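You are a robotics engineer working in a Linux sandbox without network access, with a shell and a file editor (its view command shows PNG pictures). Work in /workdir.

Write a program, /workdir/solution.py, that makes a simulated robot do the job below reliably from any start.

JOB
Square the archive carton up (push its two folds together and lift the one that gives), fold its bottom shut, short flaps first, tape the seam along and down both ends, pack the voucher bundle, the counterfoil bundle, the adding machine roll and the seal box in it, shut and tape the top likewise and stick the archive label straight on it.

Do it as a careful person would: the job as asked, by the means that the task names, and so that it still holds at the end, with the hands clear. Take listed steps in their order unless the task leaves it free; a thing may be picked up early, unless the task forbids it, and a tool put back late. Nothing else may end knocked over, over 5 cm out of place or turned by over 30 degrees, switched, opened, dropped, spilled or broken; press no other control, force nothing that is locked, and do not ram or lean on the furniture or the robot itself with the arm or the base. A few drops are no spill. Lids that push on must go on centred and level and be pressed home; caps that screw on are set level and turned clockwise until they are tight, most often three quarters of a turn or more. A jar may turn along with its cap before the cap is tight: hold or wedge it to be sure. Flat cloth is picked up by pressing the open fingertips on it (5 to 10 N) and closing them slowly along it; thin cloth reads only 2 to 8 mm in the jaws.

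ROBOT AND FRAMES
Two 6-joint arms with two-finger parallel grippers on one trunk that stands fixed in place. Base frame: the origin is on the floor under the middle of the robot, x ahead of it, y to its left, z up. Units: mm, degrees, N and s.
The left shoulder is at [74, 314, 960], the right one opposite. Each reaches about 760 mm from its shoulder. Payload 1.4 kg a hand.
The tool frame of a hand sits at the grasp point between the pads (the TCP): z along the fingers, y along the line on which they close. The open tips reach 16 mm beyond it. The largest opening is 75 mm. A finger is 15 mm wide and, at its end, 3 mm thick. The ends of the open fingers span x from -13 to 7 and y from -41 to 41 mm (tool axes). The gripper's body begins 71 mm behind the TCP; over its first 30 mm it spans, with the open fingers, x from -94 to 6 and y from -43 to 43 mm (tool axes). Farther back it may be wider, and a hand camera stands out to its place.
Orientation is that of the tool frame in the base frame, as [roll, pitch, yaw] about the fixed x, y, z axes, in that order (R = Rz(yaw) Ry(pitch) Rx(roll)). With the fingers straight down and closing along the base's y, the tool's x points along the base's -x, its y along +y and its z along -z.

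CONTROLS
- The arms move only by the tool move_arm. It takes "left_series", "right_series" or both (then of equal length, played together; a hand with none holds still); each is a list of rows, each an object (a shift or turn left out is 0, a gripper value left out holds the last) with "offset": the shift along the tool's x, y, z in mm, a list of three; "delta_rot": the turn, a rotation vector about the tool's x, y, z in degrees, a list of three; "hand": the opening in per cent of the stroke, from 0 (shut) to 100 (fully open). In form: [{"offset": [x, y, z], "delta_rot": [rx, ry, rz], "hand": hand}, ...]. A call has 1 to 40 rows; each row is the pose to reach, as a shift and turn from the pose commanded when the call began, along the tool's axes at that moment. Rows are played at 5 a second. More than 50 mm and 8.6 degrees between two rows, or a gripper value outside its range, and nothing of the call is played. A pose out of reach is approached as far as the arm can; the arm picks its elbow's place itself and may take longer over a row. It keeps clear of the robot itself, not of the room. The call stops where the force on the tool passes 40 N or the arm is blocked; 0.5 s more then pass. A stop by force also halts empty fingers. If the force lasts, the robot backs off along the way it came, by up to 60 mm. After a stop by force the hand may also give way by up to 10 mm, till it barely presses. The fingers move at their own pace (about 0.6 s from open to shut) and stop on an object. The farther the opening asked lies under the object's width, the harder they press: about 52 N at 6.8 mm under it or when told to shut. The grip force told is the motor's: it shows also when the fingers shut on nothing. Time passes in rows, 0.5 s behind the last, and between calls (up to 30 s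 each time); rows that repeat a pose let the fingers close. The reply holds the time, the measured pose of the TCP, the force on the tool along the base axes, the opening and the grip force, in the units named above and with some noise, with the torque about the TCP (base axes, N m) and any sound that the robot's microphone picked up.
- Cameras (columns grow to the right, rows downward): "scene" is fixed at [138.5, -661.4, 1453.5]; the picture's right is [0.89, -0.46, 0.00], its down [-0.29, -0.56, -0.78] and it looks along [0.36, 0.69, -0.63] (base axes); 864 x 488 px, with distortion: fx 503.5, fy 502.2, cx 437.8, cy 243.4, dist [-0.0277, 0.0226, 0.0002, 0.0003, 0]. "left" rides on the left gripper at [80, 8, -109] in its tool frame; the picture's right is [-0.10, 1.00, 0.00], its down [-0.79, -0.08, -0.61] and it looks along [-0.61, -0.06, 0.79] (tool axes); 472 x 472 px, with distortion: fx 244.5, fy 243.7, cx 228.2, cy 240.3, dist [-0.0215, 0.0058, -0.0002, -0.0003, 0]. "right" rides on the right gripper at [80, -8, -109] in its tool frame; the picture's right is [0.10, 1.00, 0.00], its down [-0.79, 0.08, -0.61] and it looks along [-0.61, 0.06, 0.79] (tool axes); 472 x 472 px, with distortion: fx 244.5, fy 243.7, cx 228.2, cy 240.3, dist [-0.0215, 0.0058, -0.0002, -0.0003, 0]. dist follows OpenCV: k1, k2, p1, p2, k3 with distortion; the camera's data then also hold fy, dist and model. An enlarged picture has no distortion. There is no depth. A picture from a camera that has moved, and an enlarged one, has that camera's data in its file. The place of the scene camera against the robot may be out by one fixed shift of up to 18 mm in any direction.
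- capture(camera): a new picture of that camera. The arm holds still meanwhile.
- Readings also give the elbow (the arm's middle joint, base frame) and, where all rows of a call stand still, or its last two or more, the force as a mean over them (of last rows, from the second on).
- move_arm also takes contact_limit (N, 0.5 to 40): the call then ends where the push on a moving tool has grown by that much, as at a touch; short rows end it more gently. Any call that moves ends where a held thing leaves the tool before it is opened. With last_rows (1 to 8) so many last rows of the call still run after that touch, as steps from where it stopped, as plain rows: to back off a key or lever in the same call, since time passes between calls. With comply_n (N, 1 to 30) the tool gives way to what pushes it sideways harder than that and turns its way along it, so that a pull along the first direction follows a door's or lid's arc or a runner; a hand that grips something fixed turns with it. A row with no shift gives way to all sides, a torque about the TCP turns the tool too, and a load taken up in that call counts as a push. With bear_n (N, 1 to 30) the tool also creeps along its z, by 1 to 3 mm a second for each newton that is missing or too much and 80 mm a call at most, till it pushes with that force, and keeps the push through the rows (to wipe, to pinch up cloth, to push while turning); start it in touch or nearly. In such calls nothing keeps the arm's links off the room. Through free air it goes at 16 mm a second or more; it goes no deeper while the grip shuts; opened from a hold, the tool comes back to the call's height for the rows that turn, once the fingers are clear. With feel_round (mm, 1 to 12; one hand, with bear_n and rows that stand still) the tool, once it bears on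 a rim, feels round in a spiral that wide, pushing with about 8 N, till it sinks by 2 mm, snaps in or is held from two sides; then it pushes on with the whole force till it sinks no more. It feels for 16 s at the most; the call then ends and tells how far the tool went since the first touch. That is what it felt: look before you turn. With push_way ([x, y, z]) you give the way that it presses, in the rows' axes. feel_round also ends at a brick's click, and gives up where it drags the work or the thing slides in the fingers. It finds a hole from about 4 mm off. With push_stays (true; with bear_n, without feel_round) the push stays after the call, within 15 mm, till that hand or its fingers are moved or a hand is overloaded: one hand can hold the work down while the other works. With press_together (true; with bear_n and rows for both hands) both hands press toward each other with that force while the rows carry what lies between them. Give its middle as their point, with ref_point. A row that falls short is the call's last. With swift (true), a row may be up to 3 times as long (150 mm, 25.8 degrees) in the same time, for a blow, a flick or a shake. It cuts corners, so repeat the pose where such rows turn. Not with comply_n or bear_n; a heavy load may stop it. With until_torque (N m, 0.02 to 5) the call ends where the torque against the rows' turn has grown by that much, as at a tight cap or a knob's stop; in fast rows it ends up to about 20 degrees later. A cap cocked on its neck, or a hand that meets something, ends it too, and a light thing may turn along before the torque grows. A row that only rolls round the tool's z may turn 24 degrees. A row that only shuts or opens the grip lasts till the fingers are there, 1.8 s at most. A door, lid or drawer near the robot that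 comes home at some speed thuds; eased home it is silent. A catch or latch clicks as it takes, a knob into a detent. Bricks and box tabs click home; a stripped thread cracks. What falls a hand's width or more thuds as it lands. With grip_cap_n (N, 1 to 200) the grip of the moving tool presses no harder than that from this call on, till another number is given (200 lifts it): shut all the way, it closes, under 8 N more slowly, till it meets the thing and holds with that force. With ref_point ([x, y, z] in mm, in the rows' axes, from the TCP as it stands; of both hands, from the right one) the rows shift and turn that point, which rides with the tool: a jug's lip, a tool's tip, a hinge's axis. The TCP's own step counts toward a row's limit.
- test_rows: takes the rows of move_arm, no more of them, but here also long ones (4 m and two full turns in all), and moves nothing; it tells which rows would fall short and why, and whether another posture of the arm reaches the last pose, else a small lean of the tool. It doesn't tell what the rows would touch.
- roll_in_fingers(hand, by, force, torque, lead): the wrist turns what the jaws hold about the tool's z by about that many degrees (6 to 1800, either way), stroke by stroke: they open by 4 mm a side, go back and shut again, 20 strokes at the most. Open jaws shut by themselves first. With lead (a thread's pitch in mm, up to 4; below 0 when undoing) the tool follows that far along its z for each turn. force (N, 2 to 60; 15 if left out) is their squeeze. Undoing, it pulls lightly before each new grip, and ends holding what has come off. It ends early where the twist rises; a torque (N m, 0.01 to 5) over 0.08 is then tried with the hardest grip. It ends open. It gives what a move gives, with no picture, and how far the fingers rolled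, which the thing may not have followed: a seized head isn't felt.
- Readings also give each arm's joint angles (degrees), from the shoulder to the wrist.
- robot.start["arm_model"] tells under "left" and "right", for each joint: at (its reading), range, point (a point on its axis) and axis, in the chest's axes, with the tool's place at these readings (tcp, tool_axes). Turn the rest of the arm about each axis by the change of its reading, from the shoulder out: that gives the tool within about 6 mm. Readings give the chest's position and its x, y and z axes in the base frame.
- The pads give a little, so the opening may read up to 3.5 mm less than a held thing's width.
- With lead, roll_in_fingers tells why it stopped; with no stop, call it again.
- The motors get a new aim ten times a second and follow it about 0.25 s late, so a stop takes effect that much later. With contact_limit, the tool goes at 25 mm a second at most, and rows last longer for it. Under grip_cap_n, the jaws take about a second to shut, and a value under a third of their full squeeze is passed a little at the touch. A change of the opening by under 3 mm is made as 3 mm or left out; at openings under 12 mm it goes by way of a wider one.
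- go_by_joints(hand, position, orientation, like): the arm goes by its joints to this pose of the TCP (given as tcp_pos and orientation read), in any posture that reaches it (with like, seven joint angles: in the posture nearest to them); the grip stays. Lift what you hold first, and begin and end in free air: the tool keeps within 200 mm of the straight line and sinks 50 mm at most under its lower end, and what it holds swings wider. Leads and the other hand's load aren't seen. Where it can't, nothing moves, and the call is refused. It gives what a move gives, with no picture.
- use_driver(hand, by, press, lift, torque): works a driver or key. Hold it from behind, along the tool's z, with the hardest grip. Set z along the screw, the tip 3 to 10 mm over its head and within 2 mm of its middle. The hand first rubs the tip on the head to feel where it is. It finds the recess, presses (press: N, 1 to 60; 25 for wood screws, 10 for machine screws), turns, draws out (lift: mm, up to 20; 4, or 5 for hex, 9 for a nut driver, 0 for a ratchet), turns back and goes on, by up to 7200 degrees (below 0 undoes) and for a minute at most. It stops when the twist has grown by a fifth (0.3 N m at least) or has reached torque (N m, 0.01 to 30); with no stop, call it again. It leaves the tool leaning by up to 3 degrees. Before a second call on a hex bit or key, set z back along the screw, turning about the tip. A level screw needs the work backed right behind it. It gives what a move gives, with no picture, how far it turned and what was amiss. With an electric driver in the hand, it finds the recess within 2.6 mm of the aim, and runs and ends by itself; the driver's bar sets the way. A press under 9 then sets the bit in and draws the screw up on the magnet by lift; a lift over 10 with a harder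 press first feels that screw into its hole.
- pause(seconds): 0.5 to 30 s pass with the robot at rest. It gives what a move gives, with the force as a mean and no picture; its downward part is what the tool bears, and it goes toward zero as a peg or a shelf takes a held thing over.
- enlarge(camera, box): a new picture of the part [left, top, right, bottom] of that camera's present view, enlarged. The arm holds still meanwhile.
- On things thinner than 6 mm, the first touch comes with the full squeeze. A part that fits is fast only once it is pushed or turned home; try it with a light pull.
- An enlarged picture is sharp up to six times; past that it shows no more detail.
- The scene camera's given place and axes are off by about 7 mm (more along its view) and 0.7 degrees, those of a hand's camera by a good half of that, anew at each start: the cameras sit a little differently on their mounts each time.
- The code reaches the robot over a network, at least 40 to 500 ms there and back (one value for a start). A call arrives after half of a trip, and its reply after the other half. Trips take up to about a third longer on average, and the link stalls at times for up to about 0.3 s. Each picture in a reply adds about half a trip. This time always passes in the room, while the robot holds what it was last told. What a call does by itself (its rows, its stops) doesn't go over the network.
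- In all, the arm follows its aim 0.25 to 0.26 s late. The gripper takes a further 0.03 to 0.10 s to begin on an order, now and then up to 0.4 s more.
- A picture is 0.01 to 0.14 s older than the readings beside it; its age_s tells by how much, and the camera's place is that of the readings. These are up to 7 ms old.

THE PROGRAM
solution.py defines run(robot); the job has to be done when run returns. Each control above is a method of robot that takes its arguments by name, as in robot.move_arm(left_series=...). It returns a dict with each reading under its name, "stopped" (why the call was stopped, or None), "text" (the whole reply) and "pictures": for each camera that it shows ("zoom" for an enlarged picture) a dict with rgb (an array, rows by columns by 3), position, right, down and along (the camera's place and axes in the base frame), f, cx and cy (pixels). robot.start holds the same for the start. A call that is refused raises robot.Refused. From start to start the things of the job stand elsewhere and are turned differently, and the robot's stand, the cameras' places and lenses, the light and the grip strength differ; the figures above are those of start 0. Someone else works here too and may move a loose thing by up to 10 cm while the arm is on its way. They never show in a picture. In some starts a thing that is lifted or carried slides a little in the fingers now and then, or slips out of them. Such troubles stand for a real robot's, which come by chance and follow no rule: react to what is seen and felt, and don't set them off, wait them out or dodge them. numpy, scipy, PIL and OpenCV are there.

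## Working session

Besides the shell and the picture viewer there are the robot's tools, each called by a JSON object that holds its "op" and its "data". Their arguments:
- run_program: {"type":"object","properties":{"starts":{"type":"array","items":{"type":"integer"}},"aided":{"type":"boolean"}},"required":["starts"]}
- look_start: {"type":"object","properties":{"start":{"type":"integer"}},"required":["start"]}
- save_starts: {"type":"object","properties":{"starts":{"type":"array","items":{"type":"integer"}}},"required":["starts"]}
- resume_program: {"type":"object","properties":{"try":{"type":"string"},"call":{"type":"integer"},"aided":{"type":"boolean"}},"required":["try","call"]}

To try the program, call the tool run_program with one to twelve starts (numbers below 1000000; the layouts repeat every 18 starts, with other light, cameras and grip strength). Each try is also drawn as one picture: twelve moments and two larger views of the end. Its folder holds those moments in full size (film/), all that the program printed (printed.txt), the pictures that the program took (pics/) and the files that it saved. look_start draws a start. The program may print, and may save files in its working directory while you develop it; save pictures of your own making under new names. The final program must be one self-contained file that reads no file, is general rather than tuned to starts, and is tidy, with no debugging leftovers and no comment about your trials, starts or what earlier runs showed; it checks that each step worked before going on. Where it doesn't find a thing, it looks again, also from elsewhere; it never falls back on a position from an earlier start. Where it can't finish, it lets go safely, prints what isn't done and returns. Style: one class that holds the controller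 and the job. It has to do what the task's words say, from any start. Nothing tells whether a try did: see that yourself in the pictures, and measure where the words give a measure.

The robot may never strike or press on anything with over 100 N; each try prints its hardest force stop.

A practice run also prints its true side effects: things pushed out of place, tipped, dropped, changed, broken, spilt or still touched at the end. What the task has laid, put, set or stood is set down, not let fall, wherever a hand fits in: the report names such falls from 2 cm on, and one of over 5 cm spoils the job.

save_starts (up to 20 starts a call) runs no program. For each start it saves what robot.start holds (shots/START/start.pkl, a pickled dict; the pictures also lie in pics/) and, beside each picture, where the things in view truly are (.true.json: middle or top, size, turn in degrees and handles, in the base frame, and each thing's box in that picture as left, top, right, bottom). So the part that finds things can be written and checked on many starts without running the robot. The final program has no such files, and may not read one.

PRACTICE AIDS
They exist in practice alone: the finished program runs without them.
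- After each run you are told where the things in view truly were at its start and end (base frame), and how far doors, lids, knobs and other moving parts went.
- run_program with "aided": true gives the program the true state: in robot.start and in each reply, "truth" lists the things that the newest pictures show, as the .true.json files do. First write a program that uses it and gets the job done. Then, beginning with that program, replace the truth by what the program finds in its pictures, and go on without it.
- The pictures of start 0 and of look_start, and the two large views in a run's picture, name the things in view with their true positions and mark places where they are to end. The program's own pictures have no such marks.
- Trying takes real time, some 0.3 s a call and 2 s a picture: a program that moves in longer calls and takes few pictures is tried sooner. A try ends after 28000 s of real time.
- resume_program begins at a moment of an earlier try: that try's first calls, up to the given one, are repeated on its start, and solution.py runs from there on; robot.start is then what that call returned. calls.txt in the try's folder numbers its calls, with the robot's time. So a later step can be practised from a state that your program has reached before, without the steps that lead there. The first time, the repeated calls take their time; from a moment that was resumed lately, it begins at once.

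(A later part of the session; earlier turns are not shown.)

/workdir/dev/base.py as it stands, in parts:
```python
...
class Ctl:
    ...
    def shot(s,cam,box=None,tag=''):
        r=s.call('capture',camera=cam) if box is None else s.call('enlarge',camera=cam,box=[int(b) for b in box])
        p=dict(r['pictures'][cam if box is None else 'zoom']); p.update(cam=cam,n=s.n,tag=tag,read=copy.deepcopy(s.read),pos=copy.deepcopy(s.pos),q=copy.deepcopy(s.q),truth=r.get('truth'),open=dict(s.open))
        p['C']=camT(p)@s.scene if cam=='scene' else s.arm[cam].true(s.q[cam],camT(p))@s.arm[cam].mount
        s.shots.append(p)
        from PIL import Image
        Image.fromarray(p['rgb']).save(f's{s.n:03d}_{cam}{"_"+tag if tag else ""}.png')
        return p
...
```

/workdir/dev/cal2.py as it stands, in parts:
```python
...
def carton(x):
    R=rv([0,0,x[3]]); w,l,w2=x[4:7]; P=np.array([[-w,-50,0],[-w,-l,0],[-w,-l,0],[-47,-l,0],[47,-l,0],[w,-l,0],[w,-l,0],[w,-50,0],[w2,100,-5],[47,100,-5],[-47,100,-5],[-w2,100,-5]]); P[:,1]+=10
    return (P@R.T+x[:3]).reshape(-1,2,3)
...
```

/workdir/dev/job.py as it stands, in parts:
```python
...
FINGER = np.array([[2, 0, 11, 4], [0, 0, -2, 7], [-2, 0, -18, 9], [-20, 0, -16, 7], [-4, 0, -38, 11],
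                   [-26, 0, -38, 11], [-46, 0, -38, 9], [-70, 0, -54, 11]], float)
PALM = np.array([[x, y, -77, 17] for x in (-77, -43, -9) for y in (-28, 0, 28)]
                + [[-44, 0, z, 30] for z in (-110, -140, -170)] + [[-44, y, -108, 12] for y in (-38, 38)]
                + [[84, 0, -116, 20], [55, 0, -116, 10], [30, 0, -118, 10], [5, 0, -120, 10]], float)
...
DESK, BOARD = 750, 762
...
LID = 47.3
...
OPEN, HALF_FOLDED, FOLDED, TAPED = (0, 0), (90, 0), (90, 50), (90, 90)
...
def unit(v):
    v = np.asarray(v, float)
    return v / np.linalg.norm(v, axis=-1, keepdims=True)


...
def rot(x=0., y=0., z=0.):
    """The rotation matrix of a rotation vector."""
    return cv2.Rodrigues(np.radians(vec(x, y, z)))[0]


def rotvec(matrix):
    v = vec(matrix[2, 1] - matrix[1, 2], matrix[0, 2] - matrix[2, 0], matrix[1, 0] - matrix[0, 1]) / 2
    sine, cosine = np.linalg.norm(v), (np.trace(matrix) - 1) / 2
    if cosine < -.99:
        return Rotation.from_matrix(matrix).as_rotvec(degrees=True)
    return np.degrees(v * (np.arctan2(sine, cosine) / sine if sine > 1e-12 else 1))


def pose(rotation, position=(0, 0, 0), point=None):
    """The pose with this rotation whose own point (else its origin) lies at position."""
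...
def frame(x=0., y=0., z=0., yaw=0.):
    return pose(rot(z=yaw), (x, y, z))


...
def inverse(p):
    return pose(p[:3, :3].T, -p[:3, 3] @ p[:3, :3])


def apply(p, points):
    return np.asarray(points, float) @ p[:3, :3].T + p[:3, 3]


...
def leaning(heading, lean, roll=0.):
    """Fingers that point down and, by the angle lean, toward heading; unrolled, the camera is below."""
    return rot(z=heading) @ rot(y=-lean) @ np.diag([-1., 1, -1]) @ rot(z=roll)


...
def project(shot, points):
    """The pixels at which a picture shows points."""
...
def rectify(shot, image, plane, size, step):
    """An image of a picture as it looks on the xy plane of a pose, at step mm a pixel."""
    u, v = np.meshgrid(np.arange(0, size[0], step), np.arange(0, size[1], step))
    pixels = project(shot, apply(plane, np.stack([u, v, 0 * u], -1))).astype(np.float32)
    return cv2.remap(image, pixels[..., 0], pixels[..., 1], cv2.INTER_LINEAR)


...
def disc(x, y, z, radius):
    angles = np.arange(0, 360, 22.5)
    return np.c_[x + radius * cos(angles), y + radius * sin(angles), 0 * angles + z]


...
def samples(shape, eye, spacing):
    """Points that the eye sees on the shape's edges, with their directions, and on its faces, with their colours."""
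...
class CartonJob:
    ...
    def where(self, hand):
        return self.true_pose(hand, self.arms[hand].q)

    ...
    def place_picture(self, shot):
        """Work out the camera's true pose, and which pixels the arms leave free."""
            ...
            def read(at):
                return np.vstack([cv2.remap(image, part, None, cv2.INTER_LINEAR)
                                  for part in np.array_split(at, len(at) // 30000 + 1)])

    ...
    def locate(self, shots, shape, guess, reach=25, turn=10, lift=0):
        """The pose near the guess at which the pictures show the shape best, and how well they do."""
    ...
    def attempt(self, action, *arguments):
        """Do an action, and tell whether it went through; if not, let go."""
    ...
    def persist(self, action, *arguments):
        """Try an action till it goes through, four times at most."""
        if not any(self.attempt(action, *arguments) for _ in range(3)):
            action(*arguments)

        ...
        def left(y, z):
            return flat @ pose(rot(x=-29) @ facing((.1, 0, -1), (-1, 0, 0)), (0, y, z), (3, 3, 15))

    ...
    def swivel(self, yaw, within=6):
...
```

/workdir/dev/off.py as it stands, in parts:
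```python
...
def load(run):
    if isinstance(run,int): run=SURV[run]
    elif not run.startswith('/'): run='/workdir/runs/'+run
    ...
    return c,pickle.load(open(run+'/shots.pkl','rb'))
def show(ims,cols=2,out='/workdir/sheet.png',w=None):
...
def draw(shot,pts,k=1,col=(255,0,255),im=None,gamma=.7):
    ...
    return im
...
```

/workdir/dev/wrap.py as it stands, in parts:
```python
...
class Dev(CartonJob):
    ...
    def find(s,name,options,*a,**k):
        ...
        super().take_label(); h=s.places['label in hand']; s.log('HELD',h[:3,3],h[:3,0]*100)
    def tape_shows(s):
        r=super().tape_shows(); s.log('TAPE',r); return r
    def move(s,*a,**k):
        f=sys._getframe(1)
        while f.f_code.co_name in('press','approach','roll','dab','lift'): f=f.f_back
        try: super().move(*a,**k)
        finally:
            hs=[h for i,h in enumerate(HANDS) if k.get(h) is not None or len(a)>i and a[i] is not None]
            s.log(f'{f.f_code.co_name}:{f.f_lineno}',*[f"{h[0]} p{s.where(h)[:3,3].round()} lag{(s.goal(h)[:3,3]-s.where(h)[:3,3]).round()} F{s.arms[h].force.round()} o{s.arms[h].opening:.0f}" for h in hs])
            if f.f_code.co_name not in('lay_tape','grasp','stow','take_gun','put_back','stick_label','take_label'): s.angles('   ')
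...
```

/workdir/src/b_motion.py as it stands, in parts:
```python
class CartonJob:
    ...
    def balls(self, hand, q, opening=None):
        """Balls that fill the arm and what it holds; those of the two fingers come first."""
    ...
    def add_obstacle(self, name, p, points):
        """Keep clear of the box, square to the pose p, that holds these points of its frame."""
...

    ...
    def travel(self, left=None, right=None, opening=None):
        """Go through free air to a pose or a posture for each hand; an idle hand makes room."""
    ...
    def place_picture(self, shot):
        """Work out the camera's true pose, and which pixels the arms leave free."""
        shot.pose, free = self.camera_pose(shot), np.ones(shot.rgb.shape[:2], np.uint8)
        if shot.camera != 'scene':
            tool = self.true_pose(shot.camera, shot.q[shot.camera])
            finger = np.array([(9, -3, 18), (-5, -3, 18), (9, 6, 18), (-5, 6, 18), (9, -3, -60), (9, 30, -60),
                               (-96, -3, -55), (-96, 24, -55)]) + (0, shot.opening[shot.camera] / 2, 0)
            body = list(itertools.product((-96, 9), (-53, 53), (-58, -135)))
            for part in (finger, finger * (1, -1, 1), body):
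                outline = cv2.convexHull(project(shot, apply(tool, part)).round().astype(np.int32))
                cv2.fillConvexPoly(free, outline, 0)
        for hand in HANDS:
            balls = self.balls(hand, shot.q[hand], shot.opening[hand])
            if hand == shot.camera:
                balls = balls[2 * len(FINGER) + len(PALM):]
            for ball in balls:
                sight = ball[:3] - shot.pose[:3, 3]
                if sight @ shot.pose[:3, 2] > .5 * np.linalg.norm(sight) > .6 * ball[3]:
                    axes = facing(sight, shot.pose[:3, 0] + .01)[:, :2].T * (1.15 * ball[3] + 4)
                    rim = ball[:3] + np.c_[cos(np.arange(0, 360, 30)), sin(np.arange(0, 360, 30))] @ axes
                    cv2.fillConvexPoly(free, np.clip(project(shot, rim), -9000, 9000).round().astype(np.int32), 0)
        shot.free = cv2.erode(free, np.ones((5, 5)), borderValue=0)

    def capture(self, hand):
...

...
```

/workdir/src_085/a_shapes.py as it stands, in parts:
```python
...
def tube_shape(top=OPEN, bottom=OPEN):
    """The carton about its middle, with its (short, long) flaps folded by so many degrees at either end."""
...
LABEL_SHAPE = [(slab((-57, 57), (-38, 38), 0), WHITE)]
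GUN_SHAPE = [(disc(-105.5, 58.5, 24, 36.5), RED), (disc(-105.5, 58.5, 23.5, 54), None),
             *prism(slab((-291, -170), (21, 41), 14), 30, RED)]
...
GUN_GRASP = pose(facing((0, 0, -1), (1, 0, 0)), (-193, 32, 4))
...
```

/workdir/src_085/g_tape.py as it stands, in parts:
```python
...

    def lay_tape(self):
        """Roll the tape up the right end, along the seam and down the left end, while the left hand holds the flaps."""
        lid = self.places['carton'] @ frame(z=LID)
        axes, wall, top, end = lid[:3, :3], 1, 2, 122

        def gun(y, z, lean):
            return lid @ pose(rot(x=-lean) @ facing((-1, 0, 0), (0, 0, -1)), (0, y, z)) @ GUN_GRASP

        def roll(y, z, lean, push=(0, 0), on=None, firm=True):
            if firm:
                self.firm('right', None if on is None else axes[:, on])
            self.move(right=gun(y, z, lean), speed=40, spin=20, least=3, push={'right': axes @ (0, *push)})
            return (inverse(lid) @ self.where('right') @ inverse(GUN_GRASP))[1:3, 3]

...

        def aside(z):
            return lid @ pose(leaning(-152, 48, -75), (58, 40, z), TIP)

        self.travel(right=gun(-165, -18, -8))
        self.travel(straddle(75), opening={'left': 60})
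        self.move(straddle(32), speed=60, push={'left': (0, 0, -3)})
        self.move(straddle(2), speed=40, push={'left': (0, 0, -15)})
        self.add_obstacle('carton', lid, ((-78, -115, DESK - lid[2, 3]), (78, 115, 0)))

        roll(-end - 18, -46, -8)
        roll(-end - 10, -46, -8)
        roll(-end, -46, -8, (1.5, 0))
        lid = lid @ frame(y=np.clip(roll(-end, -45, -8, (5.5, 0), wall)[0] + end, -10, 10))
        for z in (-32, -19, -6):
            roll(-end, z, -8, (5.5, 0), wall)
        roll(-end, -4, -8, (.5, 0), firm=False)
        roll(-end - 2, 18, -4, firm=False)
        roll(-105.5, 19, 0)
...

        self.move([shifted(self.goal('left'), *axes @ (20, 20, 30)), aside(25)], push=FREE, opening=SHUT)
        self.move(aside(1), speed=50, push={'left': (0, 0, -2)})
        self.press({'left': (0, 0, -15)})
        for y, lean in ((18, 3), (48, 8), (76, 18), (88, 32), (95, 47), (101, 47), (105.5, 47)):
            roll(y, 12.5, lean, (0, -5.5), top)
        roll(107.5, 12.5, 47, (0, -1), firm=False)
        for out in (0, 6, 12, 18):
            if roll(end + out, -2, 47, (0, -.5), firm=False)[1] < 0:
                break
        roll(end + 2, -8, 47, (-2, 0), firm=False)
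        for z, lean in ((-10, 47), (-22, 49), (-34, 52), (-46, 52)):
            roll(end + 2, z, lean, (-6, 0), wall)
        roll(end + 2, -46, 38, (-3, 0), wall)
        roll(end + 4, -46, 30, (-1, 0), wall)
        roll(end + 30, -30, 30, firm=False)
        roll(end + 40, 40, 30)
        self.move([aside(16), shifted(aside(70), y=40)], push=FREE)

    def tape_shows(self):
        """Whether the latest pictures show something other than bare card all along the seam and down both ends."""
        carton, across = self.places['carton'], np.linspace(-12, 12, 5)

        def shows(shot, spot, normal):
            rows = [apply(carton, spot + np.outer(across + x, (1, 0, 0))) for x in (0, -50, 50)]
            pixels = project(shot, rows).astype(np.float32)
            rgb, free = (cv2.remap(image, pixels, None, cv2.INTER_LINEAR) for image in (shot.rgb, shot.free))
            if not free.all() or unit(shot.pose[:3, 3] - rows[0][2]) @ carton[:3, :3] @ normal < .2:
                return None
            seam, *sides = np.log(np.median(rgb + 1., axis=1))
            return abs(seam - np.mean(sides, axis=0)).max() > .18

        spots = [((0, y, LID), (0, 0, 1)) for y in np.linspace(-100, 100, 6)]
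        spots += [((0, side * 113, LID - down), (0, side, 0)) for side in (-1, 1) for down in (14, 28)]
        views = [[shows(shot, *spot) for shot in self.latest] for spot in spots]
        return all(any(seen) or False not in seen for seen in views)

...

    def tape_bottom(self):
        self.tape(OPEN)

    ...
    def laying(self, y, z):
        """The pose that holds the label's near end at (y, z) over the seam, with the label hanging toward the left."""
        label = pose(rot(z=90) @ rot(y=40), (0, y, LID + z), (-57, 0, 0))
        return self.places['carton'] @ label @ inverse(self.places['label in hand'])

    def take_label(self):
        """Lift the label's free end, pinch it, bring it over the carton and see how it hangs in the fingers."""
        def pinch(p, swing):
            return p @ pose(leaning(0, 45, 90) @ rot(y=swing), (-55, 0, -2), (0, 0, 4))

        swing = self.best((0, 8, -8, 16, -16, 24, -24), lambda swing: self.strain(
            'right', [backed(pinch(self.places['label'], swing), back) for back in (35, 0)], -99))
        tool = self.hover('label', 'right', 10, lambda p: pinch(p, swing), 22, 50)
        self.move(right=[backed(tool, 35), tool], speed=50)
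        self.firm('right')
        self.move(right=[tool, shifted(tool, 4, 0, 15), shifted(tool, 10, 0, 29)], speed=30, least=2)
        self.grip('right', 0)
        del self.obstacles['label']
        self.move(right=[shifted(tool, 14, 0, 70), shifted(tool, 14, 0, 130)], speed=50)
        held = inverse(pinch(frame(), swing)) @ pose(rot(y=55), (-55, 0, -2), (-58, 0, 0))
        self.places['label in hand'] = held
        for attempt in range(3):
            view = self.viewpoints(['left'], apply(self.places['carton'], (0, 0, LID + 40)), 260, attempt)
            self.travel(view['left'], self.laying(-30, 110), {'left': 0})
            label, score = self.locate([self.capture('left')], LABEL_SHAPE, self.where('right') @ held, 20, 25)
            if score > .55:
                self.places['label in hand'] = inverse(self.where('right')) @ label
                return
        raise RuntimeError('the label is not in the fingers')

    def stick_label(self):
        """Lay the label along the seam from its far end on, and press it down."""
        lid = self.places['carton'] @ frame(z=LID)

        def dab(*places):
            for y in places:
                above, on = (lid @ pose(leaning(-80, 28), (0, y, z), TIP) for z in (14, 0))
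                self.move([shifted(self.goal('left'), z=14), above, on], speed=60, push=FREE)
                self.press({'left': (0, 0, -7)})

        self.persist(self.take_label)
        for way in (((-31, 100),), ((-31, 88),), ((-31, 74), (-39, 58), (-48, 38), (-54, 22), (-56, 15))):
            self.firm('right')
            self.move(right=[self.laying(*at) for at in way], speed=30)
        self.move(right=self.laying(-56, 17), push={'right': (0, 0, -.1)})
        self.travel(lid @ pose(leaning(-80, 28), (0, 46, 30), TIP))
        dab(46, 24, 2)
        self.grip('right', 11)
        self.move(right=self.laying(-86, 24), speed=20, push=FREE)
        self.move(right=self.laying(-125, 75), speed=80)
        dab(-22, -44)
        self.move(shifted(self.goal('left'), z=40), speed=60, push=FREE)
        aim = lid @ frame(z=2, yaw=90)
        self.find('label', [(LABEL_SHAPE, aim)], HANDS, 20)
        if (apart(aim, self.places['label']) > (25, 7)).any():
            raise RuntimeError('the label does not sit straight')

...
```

View /workdir/runs/091_start77/film.png

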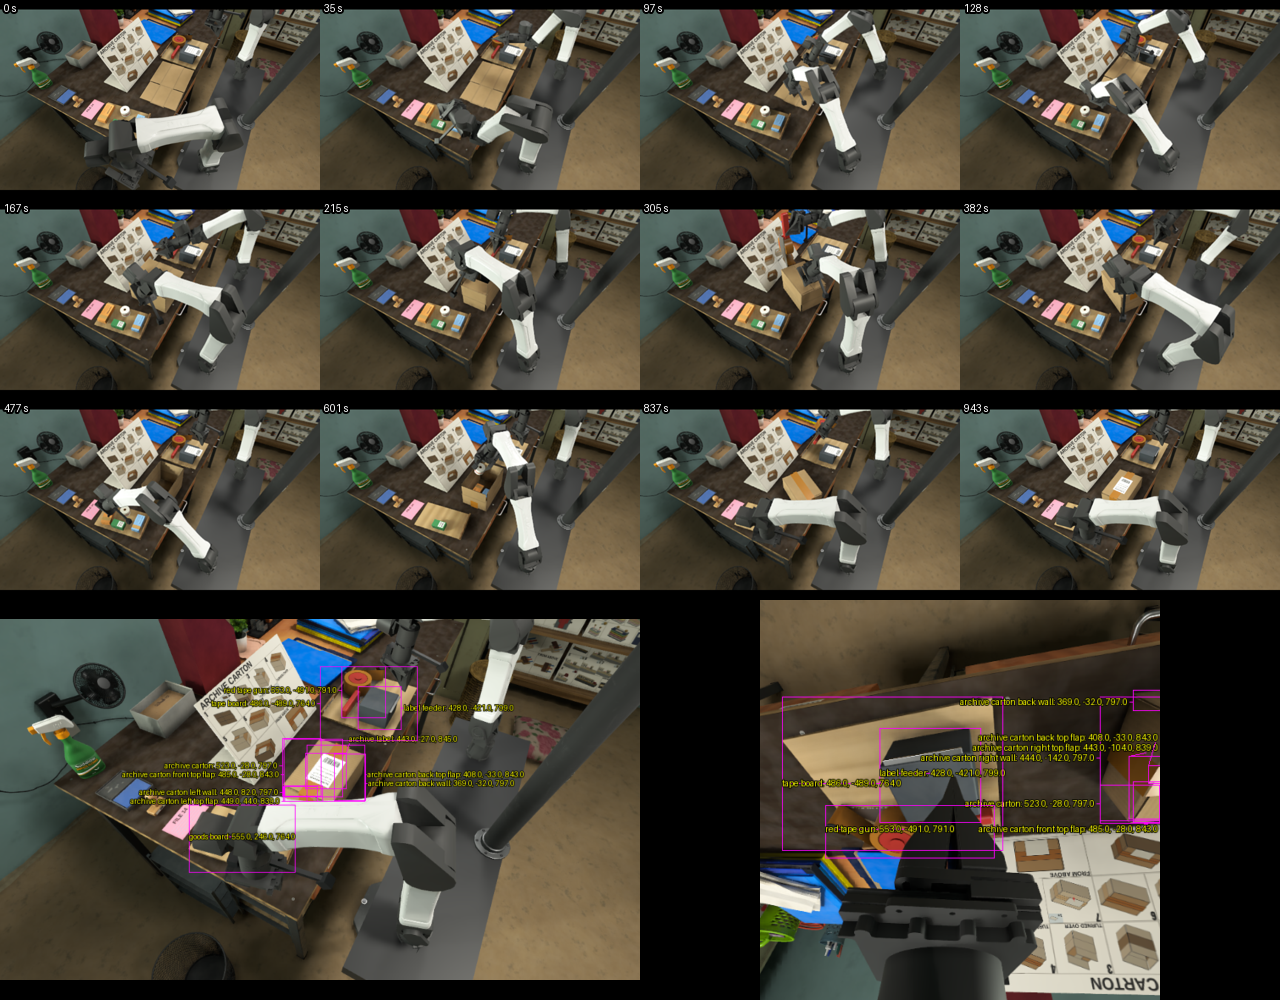

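```bash
cd /workdir
cat > /tmp/v4.py <<'E'
import sys; sys.path.insert(0,'/workdir/dev')
from off import *
c,shots=load('092_start81')
s=shots[0]; s.free[:]=1
g=c.where('right')@inverse(GUN_GRASP)
for sh in (GUN_SHAPE[:1],GUN_SHAPE[:2],[GUN_SHAPE[0],(disc(-105.5,58.5,24,38),None),(disc(-105.5,58.5,23.5,54),None)]):
    p,sc=c.locate([s],sh,g,12,0,16); print((inverse(g)@p)[:3,3],sc)
pts=apply(p,samples(sh,apply(inverse(p),s.pose[:3,3]),3)[0][:,:3])
ims=[draw(s,pts,2)]
# hover picture of the same run
c2,sh2=load('091_start81')
f=[f for f in pickle.load(open('/workdir/runs/091_start81/finds.pkl','rb')) if len(f[2][0][0])==len(GUN_SHAPE)][-1]
s2=[x for x in sh2 if x.n==f[1][0]][0]; p=f[4][2]
ims.append(draw(s2,apply(p,samples(GUN_SHAPE,apply(inverse(p),s2.pose[:3,3]),3)[0][:,:3]),2))
show(ims,2,w=700)
E
python /tmp/v4.py; for r in 75 77 80 82 83 88 89; do grep -E "FOUND (label|carton)" runs/091_start$r/log.txt | tail -3 | cut -c1-110 | grep -v -E "label 0 \[4.. *.* -[34]"; done
```

```text
[-1.1  0.  -8.3] 0.4279866564026996
[-2.6 -0.  -6.2] 0.4126231977810854
[-0.4 -0.4 -4.2] 0.3952674911998552
[523 t=941 w=1583] FOUND carton 0 [442.2 -28.1 797.3] -2.2 err [-2.9 -1.1] 0.8 age 0
[526 t=951 w=1591] FOUND label 0 [ 357.1 -319.1  840. ] 0.5 err [-0.9 -2.1] 0.5 age 0
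[556 t=998 w=1663] FOUND label 0 [437.3 -29.  846.6] 87.3 err [-2.7 -0. ] -0.7 age 0
[423 t=871 w=1372] FOUND carton 0 [443.  -30.  797.3] -0.5 err [-4.  -6.3] 0.5 age 0
[426 t=881 w=1380] FOUND label 0 [ 399.5 -423.9  840. ] 2.2 err [-2.5 -1.9] 0.2 age 0
[456 t=937 w=1467] FOUND label 0 [438.9 -28.8 846.6] 90.0 err [-4.1 -1.8] 0.0 age 0
[407 t=722 w=1262] FOUND carton 0 [443.  -54.  797.3] -0.8 err [-2.   0.7] 0.2 age 0
[410 t=730 w=1269] FOUND label 0 [ 397.3 -491.8  840. ] 3.9 err [-0.7  5.2] 0.9 age 0
[440 t=778 w=1356] FOUND label 0 [440.8 -54.  846.6] 89.2 err [-1.2  6. ] 0.2 age 0
[406 t=706 w=1226] FOUND carton 0 [442.3 -29.2 797.3] -1.2 err [-11.7   0.5] -0.2 age 0
[409 t=715 w=1235] FOUND label 0 [ 382.9 -400.6  840. ] 0.2 err [-11.1  -0.6] 0.2 age 0
[420 t=824 w=1349] FOUND carton 0 [444.5 -32.3 797.3] -2.2 err [-6.6 -2.3] 0.8 age 0
[423 t=834 w=1357] FOUND label 0 [ 391.4 -373.   840. ] 1.3 err [-2.6  2. ] 1.3 age 0
[397 t=744 w=1272] FOUND carton 0 [443.  -30.  797.3] 0.2 err [-6. -2.] 0.2 age 0
[400 t=754 w=1280] FOUND label 0 [ 408.9 -397.8  840. ] 0.7 err [-4.1  2.2] 0.7 age 0
[430 t=803 w=1363] FOUND label 0 [440.4 -26.3 846.6] 90.7 err [-5.6  1.7] 0.7 age 0
[422 t=742 w=1260] FOUND carton 0 [442.6 -29.2 797.3] 0.5 err [-14.4  -0.2] 0.5 age 0
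[425 t=749 w=1267] FOUND label 0 [ 388.1 -283.3  840. ] 1.1 err [-13.9   3.7] 0.1 age 0
[455 t=796 w=1353] FOUND label 0 [437.7 -27.4 846.6] 90.5 err [-14.3   2.6] -0.5 age 0
```

View /workdir/sheet.png

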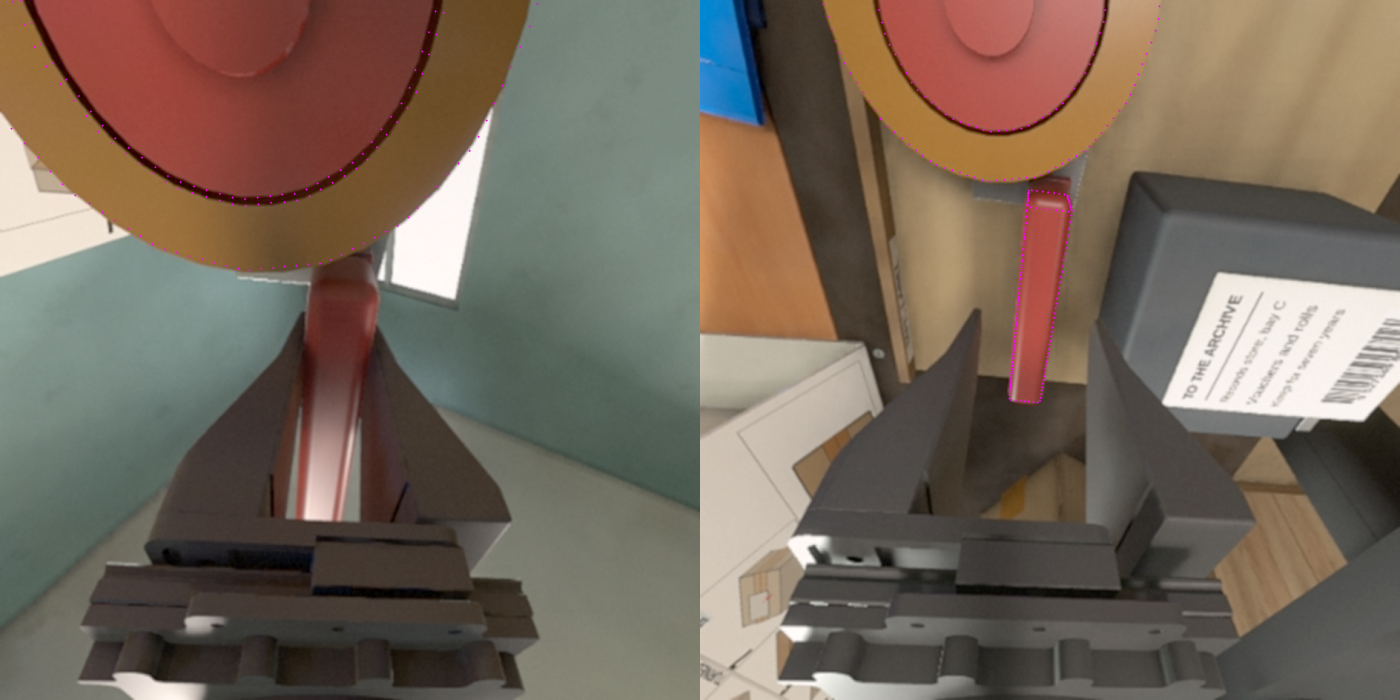

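```bash
cd /workdir; cat > /tmp/v5.py <<'E'
import sys; sys.path.insert(0,'/workdir/dev')
from off import *
c,shots=load('092_start81')
s=shots[0]; c.place_picture(s)
T=c.where('right')
for sh in (GUN_SHAPE,GUN_SHAPE+[(disc(-105.5,58.5,23.7,38),None)]):
  for turn in range(-12,13,2):
    t=time.time(); g=T@pose(rot(y=turn))@inverse(GUN_GRASP)
    p,sc=c.locate([s],sh,g,9,0); print(turn,(inverse(g)@p)[:3,3],round(sc,3),round(time.time()-t,2))
E
python /tmp/v5.py
cat > /tmp/t3.py <<'E'
import sys,re; sys.path.insert(0,'/workdir/dev')
from off import *
across=np.linspace(-12,12,5)
spots = [((0, y, LID), (0, 0, 1)) for y in np.linspace(-100, 100, 6)]
spots += [((0, side * 113, LID - down), (0, side, 0)) for side in (-1, 1) for down in (14, 28)]
def vals(latest,carton):
    def shows(shot, spot, normal):
        rows = [apply(carton, spot + np.outer(across + x, (1, 0, 0))) for x in (0, -50, 50)]
        pixels = project(shot, rows).astype(np.float32)
        rgb, free = (cv2.remap(image, pixels, None, cv2.INTER_LINEAR) for image in (shot.rgb, shot.free))
        if not free.all() or unit(shot.pose[:3, 3] - rows[0][2]) @ carton[:3, :3] @ normal < .2: return -.01
        seam, *sides = np.log(np.median(rgb + 1., axis=1))
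        return abs(seam - np.mean(sides, axis=0)).max()
    return (np.array([max(shows(s,*p) for s in latest) for p in spots])*100).round().astype(int)
for run in sorted(glob.glob('/workdir/runs/091_start*')):
    log=open(run+'/log.txt').read(); T=re.findall(r'\[(\d+) [^\n]*TAPE (\w+)',log)
    c,shots=load(run); finds=pickle.load(open(run+'/finds.pkl','rb'))
    for n,res in T:
        F=[f for f in finds if f[0]<=int(n)]
        f0=F[-1]; f1=[f for f in F if len(f[2])==2][-1]
        pre=[f for f in F if f[0]<f1[0] and len(f[2][0][0])>15][-1]
        print(run[-2:],n,res[0],*[vals([s for s in shots if s.n in f[1]],f[4][2]) for f in (f1,f0)],'bare',vals([s for s in shots if s.n in pre[1]],pre[4][2])[6:])
E
python /tmp/t3.py
```

```text
-12 [ 3.8 12.4  0. ] 0.209 0.06
-10 [10.1 -3.8  0. ] 0.2 0.06
-8 [ 3.  -3.8 -0. ] 0.239 0.06
-6 [ 3.8 -3.8  0. ] 0.234 0.06
-4 [ 4.1 -3.7 -0. ] 0.238 0.06
-2 [ 4.5 -3.8  0. ] 0.233 0.06
0 [ 4.5 -3.8  0. ] 0.246 0.07
2 [ 1.9 -3.8  0. ] 0.268 0.06
4 [ 3.4 -4.1  0. ] 0.271 0.06
6 [ 5.2 -4.1  0. ] 0.276 0.06
8 [ 8.2 -3.8  0. ] 0.273 0.06
10 [ 8.2 -4.1 -0. ] 0.273 0.06
12 [ 9.8 -3.8 -0. ] 0.279 0.06
-12 [ 3.8 12.4  0. ] 0.208 0.07
-10 [-4.9  0.4  0. ] 0.19 0.06
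-8 [-4.1 -0.8  0. ] 0.206 0.06
-6 [-3.  -0.4  0. ] 0.245 0.06
-4 [-1.9 -0.4  0. ] 0.234 0.07
-2 [-0.  -0.7  0. ] 0.225 0.07
0 [ 4.5 -3.8  0. ] 0.238 0.07
2 [ 1.9 -3.8  0. ] 0.264 0.07
4 [ 3.4 -4.1  0. ] 0.264 0.07
6 [ 5.2 -4.1  0. ] 0.266 0.07
8 [ 8.2 -3.8  0. ] 0.271 0.07
10 [ 9.8 -3.8  0. ] 0.265 0.07
12 [ 9.8 -3.8 -0. ] 0.268 0.07
75 192 T [ 99  89  82  76  70  73  -1  -1 103  96] [145  99  94  75  83  79  49  67  76  82] bare [ 96 110  -1  -1]
75 440 F [83 85 83 75 69 59 -1 -1 96 86] [92 97 99 76 85 83  6  1 87 94] bare [-1 -1 -1 -1]
75 523 T [80 85 86 79 71 64 -1 -1 97 86] [ 95 102  92  78  82  89  80  86  88  86] bare [ -1  -1 108  99]
77 192 T [99 88 84 76 69 74 -1 -1 92 84] [90 94 74 79 84 85 40 60 73 71] bare [36 11 42 40]
77 423 T [97 86 83 80 70 71 -1 -1 99 89] [89 94 72 82 82 86 59 65 82 88] bare [-1 -1 31 86]
80 191 T [95 92 85 77 75 66 -1 -1 98 99] [80 84 76 80 85 83 42 67 65 59] bare [ 72 102  -1  -1]
80 407 T [ 96  83  86  76  66  66  -1  -1 112  91] [73 75 75 85 83 89 55 59 85 86] bare [-1 -1 -1 -1]
81 192 T [ 82  86  77  72  70  67  -1  -1 101 100] [90 89 80 67 83 80 32 60 81 80] bare [67 64 -1 -1]
82 191 T [ 83  82  79  72  54  71  -1  -1 103  95] [ 89  95  67  72  83  79  66 102  84  77] bare [78 96 -1 -1]
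82 406 T [100  84  80  72  56  72  -1  -1 102  -1] [ 78  95  65  76  82  88 114 108  92  81] bare [ 87 120  -1  -1]
83 191 T [ 83  96  78  61  46  72  -1  -1  92 106] [ 65 112  66  64  79  77  83  89  41  51] bare [73 83 -1 -1]
83 420 T [92 91 71 62 42 73 -1 -1 93 96] [ 55 107  75  70  75  77  90  81  78  67] bare [-1 -1 -1 -1]
85 192 F [91 93 90 87 85 60 -1 -1 96 84] [78 79 88 90 88 88 11 31 67 65] bare [93 95 -1 -1]
85 275 F [94 91 88 87 82 62 -1 -1 90 85] [84 81 84 87 91 91 10 32 69 66] bare [93 95 -1 -1]
85 358 F [91 89 91 90 84 58 -1 -1 83 85] [85 82 84 87 88 85 11 33 68 66] bare [93 95 -1 -1]
86 195 F [89 79 76 73 70 68 -1 -1  2  4] [12 31 63 73 77 68 73 79  3  2] bare [ 75 110  -1  -1]
86 277 F [ 94  78  78  74  68  68  -1  -1 102  96] [13 61 64 72 77 71 72 82 43 33] bare [ 75 110  -1  -1]
86 360 F [ 89  77  76  73  66  67  -1  -1 100  97] [12 62 64 71 78 70 71 80 43 33] bare [ 75 110  -1  -1]
88 179 T [94 87 83 78 69 64 -1 -1 95 91] [99 86 68 75 82 84 50 67 72 71] bare [82 79 -1 -1]
88 397 T [90 85 82 78 71 60 -1 -1 95 93] [69 88 78 80 84 85 61 58 90 89] bare [-1 -1 -1 -1]
89 191 T [ 81  79  69  68  59  67  -1  -1  96 104] [92 94 89 61 74 80 46 64 72 75] bare [ 66 114  -1  -1]
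89 422 T [ 70  87  77  74  63  64  -1  -1 113 120] [86 93 91 65 73 84 78 78 83 82] bare [-1 -1 -1 -1]
```

```bash
cd /workdir; cat > /tmp/v5.py <<'E'
import sys; sys.path.insert(0,'/workdir/dev')
from off import *
c,shots=load('092_start81')
s=shots[0]; c.place_picture(s)
T=c.where('right')
def fine(x,y,z,r):
    a=np.arange(0,360,11.25); return np.c_[x+r*cos(a),y+r*sin(a),0*a+z]
for sh in (GUN_SHAPE[:2],[(fine(-105.5,58.5,24,36.5),RED),(fine(-105.5,58.5,23.5,54),None)],[(fine(-105.5,58.5,24,36),RED),(fine(-105.5,58.5,23.7,37.5),None),(fine(-105.5,58.5,23.5,53),None)]):
  print()
  for turn in range(-4,15,2):
    t=time.time(); g=T@pose(rot(y=turn))@inverse(GUN_GRASP)
    p,sc=c.locate([s],sh,g,9,0); print(turn,(inverse(g)@p)[:3,3],round(sc,3),round(time.time()-t,2))
# radial profile at 6 degrees
for turn in (0,6):
  g=T@pose(rot(y=turn))@inverse(GUN_GRASP)
  v=rectify(s,s.rgb,g@frame(-175,-10,24),(140,140),.25)
  for r in (36.5,54): cv2.circle(v,(int(69.5*4),int(68.5*4)),int(r*4),(255,0,255),1)
  globals()['v%d'%turn]=v
show([v0,v6])
E
python /tmp/v5.py
```

```text
-4 [-1.5 -0.4  0. ] 0.42 0.06
-2 [-0.4 -0.   0. ] 0.385 0.06
0 [0.4 0.4 0. ] 0.354 0.06
2 [ 2.2 -0.4  0. ] 0.327 0.06
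4 [ 3.7 -1.1  0. ] 0.307 0.06
6 [ 5.2 -2.2 -0. ] 0.287 0.06
8 [5.6 0.7 0. ] 0.268 0.06
10 [ 7.1  0.8 -0. ] 0.245 0.06
12 [10.1 -4.9 -0. ] 0.248 0.06
14 [12.  -5.6  0. ] 0.239 0.06

-4 [-0.8 -0.4  0. ] 0.429 0.06
-2 [ 0.4 -0.8  0. ] 0.38 0.06
0 [1.1 0.  0. ] 0.355 0.06
2 [ 3.  -0.8  0. ] 0.325 0.06
4 [ 4.1 -0.8 -0. ] 0.307 0.06
6 [ 5.6 -1.9  0. ] 0.292 0.06
8 [ 7.1 -2.6  0. ] 0.275 0.06
10 [ 8.6 -1.5  0. ] 0.27 0.06
12 [10.5 -2.2 -0. ] 0.247 0.06
14 [ 9.4  6.  -0. ] 0.244 0.06

-4 [-1.9 -0.8  0. ] 0.427 0.06
-2 [-0.8 -0.4  0. ] 0.391 0.06
0 [ 0.8 -0.4  0. ] 0.36 0.07
2 [1.5 0.4 0. ] 0.338 0.07
4 [ 3.  -0.4  0. ] 0.313 0.06
6 [ 3.   1.5 -0. ] 0.282 0.06
8 [5.6 0.4 0. ] 0.265 0.06
10 [4.9 4.9 0. ] 0.27 0.06
12 [ 8.2  2.6 -0. ] 0.249 0.07
14 [-5.2 -4.9 -0. ] 0.235 0.07
```

View /workdir/sheet.png

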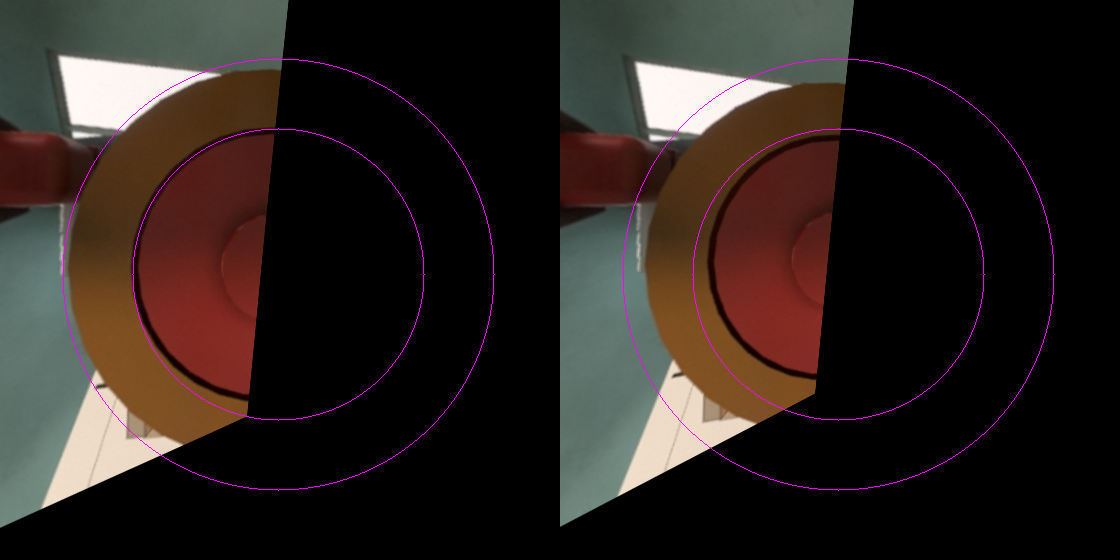

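```bash
cd /workdir; sed -i 's/range(-4,15,2)/range(-12,1,1)/' /tmp/v5.py; sed -i 's/for sh in (GUN_SHAPE\[:2\],/for sh in (GUN_SHAPE,GUN_SHAPE[:2],/' /tmp/v5.py; python /tmp/v5.py | awk '{printf "%s | ", $0} NF==0{print ""}' | sed 's/  */ /g; s/ 0\.0[0-9] |/ |/g'
```

```text
 | 
-12 [ 3.8 12.4 0. ] 0.209 | -11 [ 9.4 -3.8 0. ] 0.208 | -10 [10.1 -3.8 0. ] 0.2 | -9 [-8.6 -3.7 -0. ] 0.241 | -8 [ 3. -3.8 -0. ] 0.239 | -7 [ 5.2 -3.8 0. ] 0.226 | -6 [ 3.8 -3.8 0. ] 0.234 | -5 [ 4.1 -3.8 0. ] 0.236 | -4 [ 4.1 -3.7 -0. ] 0.238 | -3 [ 4.5 -3.7 -0. ] 0.236 | -2 [ 4.5 -3.8 0. ] 0.233 | -1 [ 4.5 -3.8 0. ] 0.237 | 0 [ 4.5 -3.8 0. ] 0.246 | | 
-12 [-6.8 -0.8 0. ] 0.343 | -11 [-6.8 -1.1 0. ] 0.33 | -10 [-6. -1.1 -0. ] 0.329 | -9 [-5.2 -1.1 -0. ] 0.332 | -8 [-4.9 0.4 0. ] 0.339 | -7 [-3.4 -0.4 0. ] 0.368 | -6 [-2.6 -0.4 0. ] 0.398 | -5 [-1.9 -0.7 -0. ] 0.427 | -4 [-1.5 -0.4 0. ] 0.42 | -3 [-0.7 -0.4 -0. ] 0.41 | -2 [-0.4 -0. 0. ] 0.385 | -1 [ 0.4 -0. 0. ] 0.368 | 0 [0.4 0.4 0. ] 0.354 | | 
-12 [-6.8 -0.7 -0. ] 0.341 | -11 [-5.3 2.2 0. ] 0.307 | -10 [-5.2 1.1 0. ] 0.32 | -9 [-4.9 0.4 0. ] 0.339 | -8 [-3.4 -0. 0. ] 0.373 | -7 [-3. -0.4 0. ] 0.409 | -6 [-2.2 -0.4 0. ] 0.443 | -5 [-1.5 -0.4 0. ] 0.442 | -4 [-0.8 -0.4 0. ] 0.429 | -3 [-0.4 -0.4 -0. ] 0.402 | -2 [ 0.4 -0.8 0. ] 0.38 | -1 [ 0.8 -0.4 -0. ] 0.364 | 0 [1.1 0. 0. ] 0.355 | | 
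-12 [-6.7 -0.8 0. ] 0.319 | -11 [-6. 3. 0.] 0.304 | -10 [-5.6 2.2 -0. ] 0.3 | -9 [-5.2 1.1 -0. ] 0.308 | -8 [-4.9 0.7 0. ] 0.322 | -7 [-3.4 -0.7 0. ] 0.347 | -6 [-3. -0.4 0. ] 0.385 | -5 [-2.2 -0.7 0. ] 0.423 | -4 [-1.9 -0.8 0. ] 0.427 | -3 [-1.1 -0.7 -0. ] 0.424 | -2 [-0.8 -0.4 0. ] 0.391 | -1 [-0.4 0. -0. ] 0.373 | 0 [ 0.8 -0.4 0. ] 0.36 | 
```

```bash
cd /workdir; cp -r src src_091; python - <<'E'
import re
p='src/g_tape.py'; s=open(p).read()
def rep(a,b,cnt=1):
    global s
    assert s.count(a)==cnt,(a,s.count(a)); s=s.replace(a,b)
rep('''    def lay_tape(self):
''','''    def grasp_on_gun(self):
        """The tool's pose on the gun, which may turn and slide in the fingers, from how its camera sees the roll."""
        shot, tool = self.capture('right'), self.where('right')
        gun, score = max((self.locate([shot], GUN_SHAPE[:2], tool @ pose(rot(y=turn)) @ inverse(GUN_GRASP), 9, 0)
                          for turn in range(-20, 7)), key=lambda fit: fit[1])
        if score < .3:
            raise RuntimeError('the gun sits askew in the fingers')
        return inverse(gun) @ tool

    def lay_tape(self):
''')
rep('''        axes, wall, top, end = lid[:3, :3], 1, 2, 122
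''','''        axes, wall, top, end, grasp = lid[:3, :3], 1, 2, 122, GUN_GRASP
''')
rep('''(0, y, z)) @ GUN_GRASP
''','''(0, y, z)) @ grasp
''')
rep('''self.where('right') @ inverse(GUN_GRASP))[1:3, 3]''','''self.where('right') @ inverse(grasp))[1:3, 3]''')
rep('''        self.add_obstacle('carton', lid, ((-78, -115, DESK - lid[2, 3]), (78, 115, 0)))

''','''
        grasp = self.grasp_on_gun()
        self.arms['right'].load = self.arms['right'].load._replace(rest=self.places['gun'] @ grasp)
''')
rep('''            if roll(end + out, -2, 47, (0, -.5), firm=False)[1] < 0:
                break
        roll(end + 2, -8, 47, (-2, 0), firm=False)
        for z, lean in ((-10, 47), (-22, 49), (-34, 52), (-46, 52)):''','''            if roll(end + out, -8, 47, (0, -.5), firm=False)[1] < -4.5:
                break
        roll(end + 2, -10, 47, (-2, 0), firm=False)
        for z, lean in ((-11, 47), (-23, 49), (-35, 52), (-46, 52)):''')
rep('''        roll(end + 40, 40, 30)
''','''        roll(end + 40, 70, 25)
''')
a=s.index('    def tape_shows(self):'); b=s.index('    def tape_bottom(self):')
s=s[:a]+'''    def tape_marks(self):
        """By how much the latest pictures differ from the card beside it at spots of the seam; nan where unseen."""
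        carton, across = self.places['carton'], np.linspace(-12, 12, 5)

        def mark(shot, spot, normal):
            rows = [apply(carton, spot + np.outer(across + x, (1, 0, 0))) for x in (0, -50, 50)]
            pixels = project(shot, rows).astype(np.float32)
            rgb, free = (cv2.remap(image, pixels, None, cv2.INTER_LINEAR) for image in (shot.rgb, shot.free))
            if not free.all() or unit(shot.pose[:3, 3] - rows[0][2]) @ carton[:3, :3] @ normal < .2:
                return np.nan
            seam, *sides = np.log(np.median(rgb + 1., axis=1))
            return abs(seam - np.mean(sides, axis=0)).max()

        spots = [((0, y, LID), (0, 0, 1)) for y in np.linspace(-100, 100, 6)]
        spots += [((0, side * 113, LID - down), (0, side, 0)) for side in (-1, 1) for down in (20, 31)]
        return [[mark(shot, *spot) for spot in spots] for shot in self.latest]

    def tape(self, bottom):
        """Turn the carton so that both hands reach the seam, tape it, turn the carton back and check the tape."""
        for _ in range(3):
            self.swivel(59)
            self.persist(self.take_gun)
            self.attempt(self.lay_tape)
            self.persist(self.put_back, 'right')
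            shapes = tube_shape(TAPED, bottom), tube_shape(FOLDED, bottom)
            if self.find('carton', [(shape, self.places['carton']) for shape in shapes]) == 0:
                marks = self.tape_marks()
                self.swivel(0)
                if not (np.fmax.reduce(marks + self.tape_marks()) < .11).any():
                    return
        raise RuntimeError('the tape does not cover the seam')

'''+s[b:]
rep('''        """The pose that holds the label's near end at (y, z) over the seam, with the label hanging toward the left."""
        label = pose(rot(z=90) @ rot(y=40), (0, y, LID + z), (-57, 0, 0))
        return self.places['carton'] @ label @ inverse(self.places['label in hand'])''','''        """The pose that holds the label's near end at (y, z) from its seat, with the label hanging toward the left."""
        label = pose(rot(z=90) @ rot(y=40), (0, y, z), (-57, 0, 0))
        return self.places['carton'] @ LABEL_SEAT @ label @ inverse(self.places['label in hand'])''')
rep('''apply(self.places['carton'], (0, 0, LID + 40))''','''apply(self.places['carton'] @ LABEL_SEAT, (0, 0, 40))''')
rep('''        """Lay the label along the seam from its far end on, and press it down."""
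        lid = self.places['carton'] @ frame(z=LID)
''','''        """Lay the label beside the seam from its free end on, and press it down."""
        seat = self.places['carton'] @ LABEL_SEAT
''')
rep('''above, on = (lid @ pose''','''above, on = (seat @ pose''')
rep('''self.travel(lid @ pose(leaning(-80''','''self.travel(seat @ pose(leaning(-80''')
rep('''aim = lid @ frame(z=2''','''aim = seat @ frame(z=2''')
open(p,'w').write(s)

p='src/a_shapes.py'; s=open(p).read()
rep('''GUN_SHAPE = [''','''# The leaflet shows the label on one of the long flaps.
LABEL_SEAT = frame(37, 0, LID)
GUN_SHAPE = [''')
open(p,'w').write(s)

p='src/b_motion.py'; s=open(p).read()
rep('''balls = balls[2 * len(FINGER) + len(PALM):]''','''balls = balls[2 * len(FINGER) + len(PALM) + len(self.arms[hand].load.balls):]''')
open(p,'w').write(s)

p='dev/wrap.py'; s=open(p).read()
rep('''    def tape_shows(s):
        r=super().tape_shows(); s.log('TAPE',r); return r
''','''    def tape_marks(s):
        r=super().tape_marks(); s.log('TAPE',np.fmax.reduce(r)*100); return r
    def locate(s,*a,**k):
        r=super().locate(*a,**k); s.top=max(getattr(s,'top',0),r[1]); return r
    def grasp_on_gun(s):
        s.top=0; g=super().grasp_on_gun(); d=GUN_GRASP@inverse(g); s.grasp_now=g
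        s.log('SLIDE roller',d[:3,3],'turn',rotvec(d[:3,:3]),'score %.2f'%s.top); return g
    def grasp(s,name,*a):
        super().grasp(name,*a)
        if name=='gun':
            with suppress(RuntimeError): s.grasp_on_gun()
''')
rep('''o{s.arms[h].opening:.0f}" for h in hs])''','''o{s.arms[h].opening:.0f}" for h in hs],
                  *(['R',(inverse(s.places['carton']@frame(z=LID))@s.where('right')@inverse(getattr(s,'grasp_now',GUN_GRASP)))[:3,3].round()] if f.f_code.co_name=='lay_tape' and hs==['right'] else []))''')
open(p,'w').write(s)
E
cat dev/dry2.py; bash dev/full.sh
```

```text
"""dry run over layouts: no vision, reports misses and clearances per step"""
from off import *
import json
def layout(i):
    T={}
    for f in glob.glob(f'/workdir/shots/{i}/pics/*.true.json'):
        d=json.load(open(f)); d=d if isinstance(d,list) else d.get('things',d)
        for t in d: T[t['name']]=t
    T.setdefault('archive carton',dict(centre=[530,140],yaw=-90)); return T
FOOT={0:675,1:672,3:608,4:704,5:656,7:665,8:625,9:660,13:622,14:607,15:714,16:648}
class Dry(CartonJob):
    def __init__(s,i):
        super().__init__(Fake(i)); s.T=layout(i); s.i=i; s.rep={}; s.step=''
        for a in s.arms.values(): a.flex=0
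    def tp(s,n,z,d=90): return frame(*s.T[n]['centre'][:2],z,s.T[n]['yaw']+d)
    def survey(s):
        s.add_obstacle('deck', frame(), ((-150, -500, 600), (150, 500, 890)))
        s.travel(vec(*SURVEY[-1]),vec(*SURVEY[-1]),SHUT); return [None]*20
    def calibrate(s,shots): return LEAFLET
    def level(s,*a): pass
    def capture(s,h): return None
    def enlarge(s,*a): return []
    def locate(s,shots,shape,guess,*a):
        if shape is LABEL_SHAPE: return (guess if s.step=='stick_label' else s.tp('archive label',840)),1
        if shape is LEAFLET_SHAPE: return pose(LEAFLET[:3,:3],(FOOT.get(s.i,s.T['archive label']['centre'][0]+240)+80,-100,880)),1
        n=[n for n,g in GOODS.items() if shape[0][1]==g[1]][0]; return s.tp(n,762,90*(n=='seal box')),1
    def search(s,shots,options,turn):
        guess=options[0][1]
        if options[0][0] is FLAT_SHAPE and 'carton' not in s.places: guess=s.tp('archive carton',750)
        return 1,0,guess
    def hide_behind_carton(s,*a): pass
    def tape_shows(s): return True
    def grip(s,hand,opening,cap=200):
        super().grip(hand,opening,cap); f=sys._getframe(1)
        if opening==0: s.robot.op[hand]=s.arms[hand].opening=f.f_locals.get('width',{'take_gun':21}.get(f.f_code.co_name,3))
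        return s.arms[hand].opening
    def worst(s,key,v,info):
        f=sys._getframe(2)
        while f.f_code.co_name in('move','press','approach','roll','play','plan','travel','fold','<dictcomp>'): f=f.f_back
        k=(f.f_code.co_name,key)
        if v>s.rep.get(k,(-1e9,))[0]: s.rep[k]=(v,info,f.f_lineno)
    def plan(s,ways,*a):
        rows=super().plan(ways,*a)
        for h in rows: s.worst('turn '+h[0],apart(s.true_pose(h,rows[h][-1]),ways[h][-1])[1],'')
        return rows
    def play(s,rows,**o):
        for i in range(1,len(next(iter(rows.values()))),2):
            B=both(lambda h:s.balls(h,rows[h][i] if h in rows else s.arms[h].goal_q)); O=s.obstacles
            for h in rows:
                for n in O:
                    s.obstacles={n:O[n]}; b=B[h]
                    if n in('carton','desk','label') or n=='gun' and h=='right' or n in GOODS and s.step=='pack' or 'board' in n and s.step in('pack','tape_bottom','tape_top'): b=b[2*len(FINGER)+(n=='carton')*len(PALM):]
                    s.worst(h[0]+' hits '+n.split()[0],-s.clearance(b),'')
            s.obstacles={}; s.worst('arms',-s.clearance(B['left'][16:],B['right']),''); s.obstacles=O
        super().play(rows,**o)
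        for h in rows: s.robot.q[h]=s.arms[h].q=s.arms[h].goal_q.copy()
for i in map(int,sys.argv[1:]):
    c=Dry(i); t=time.time()
    for name,step in c.steps():
        c.step=step.__name__
        try: step()
        except RuntimeError as e:
            f=traceback.extract_tb(e.__traceback__); print('  FAIL',name,e,[(x.name,x.lineno) for x in f[1:3]])
            a=c.arms['right']; a.load=NO_LOAD; c.obstacles.pop('carton',0); c.obstacles['carton']=(frame(0,0,0),vec(1,1,1))
    print(i,'t %.0f cpu %.0f'%(c.robot.t,time.time()-t),'flat',c.places['flat'][:2,3].round(),'work',c.places['work'][:2,3].round(),' | '.join('%s %s %.0f'%(*k,v[0]) for k,v in c.rep.items() if v[0]>(4 if 'turn' in k[1] else -2)))
```

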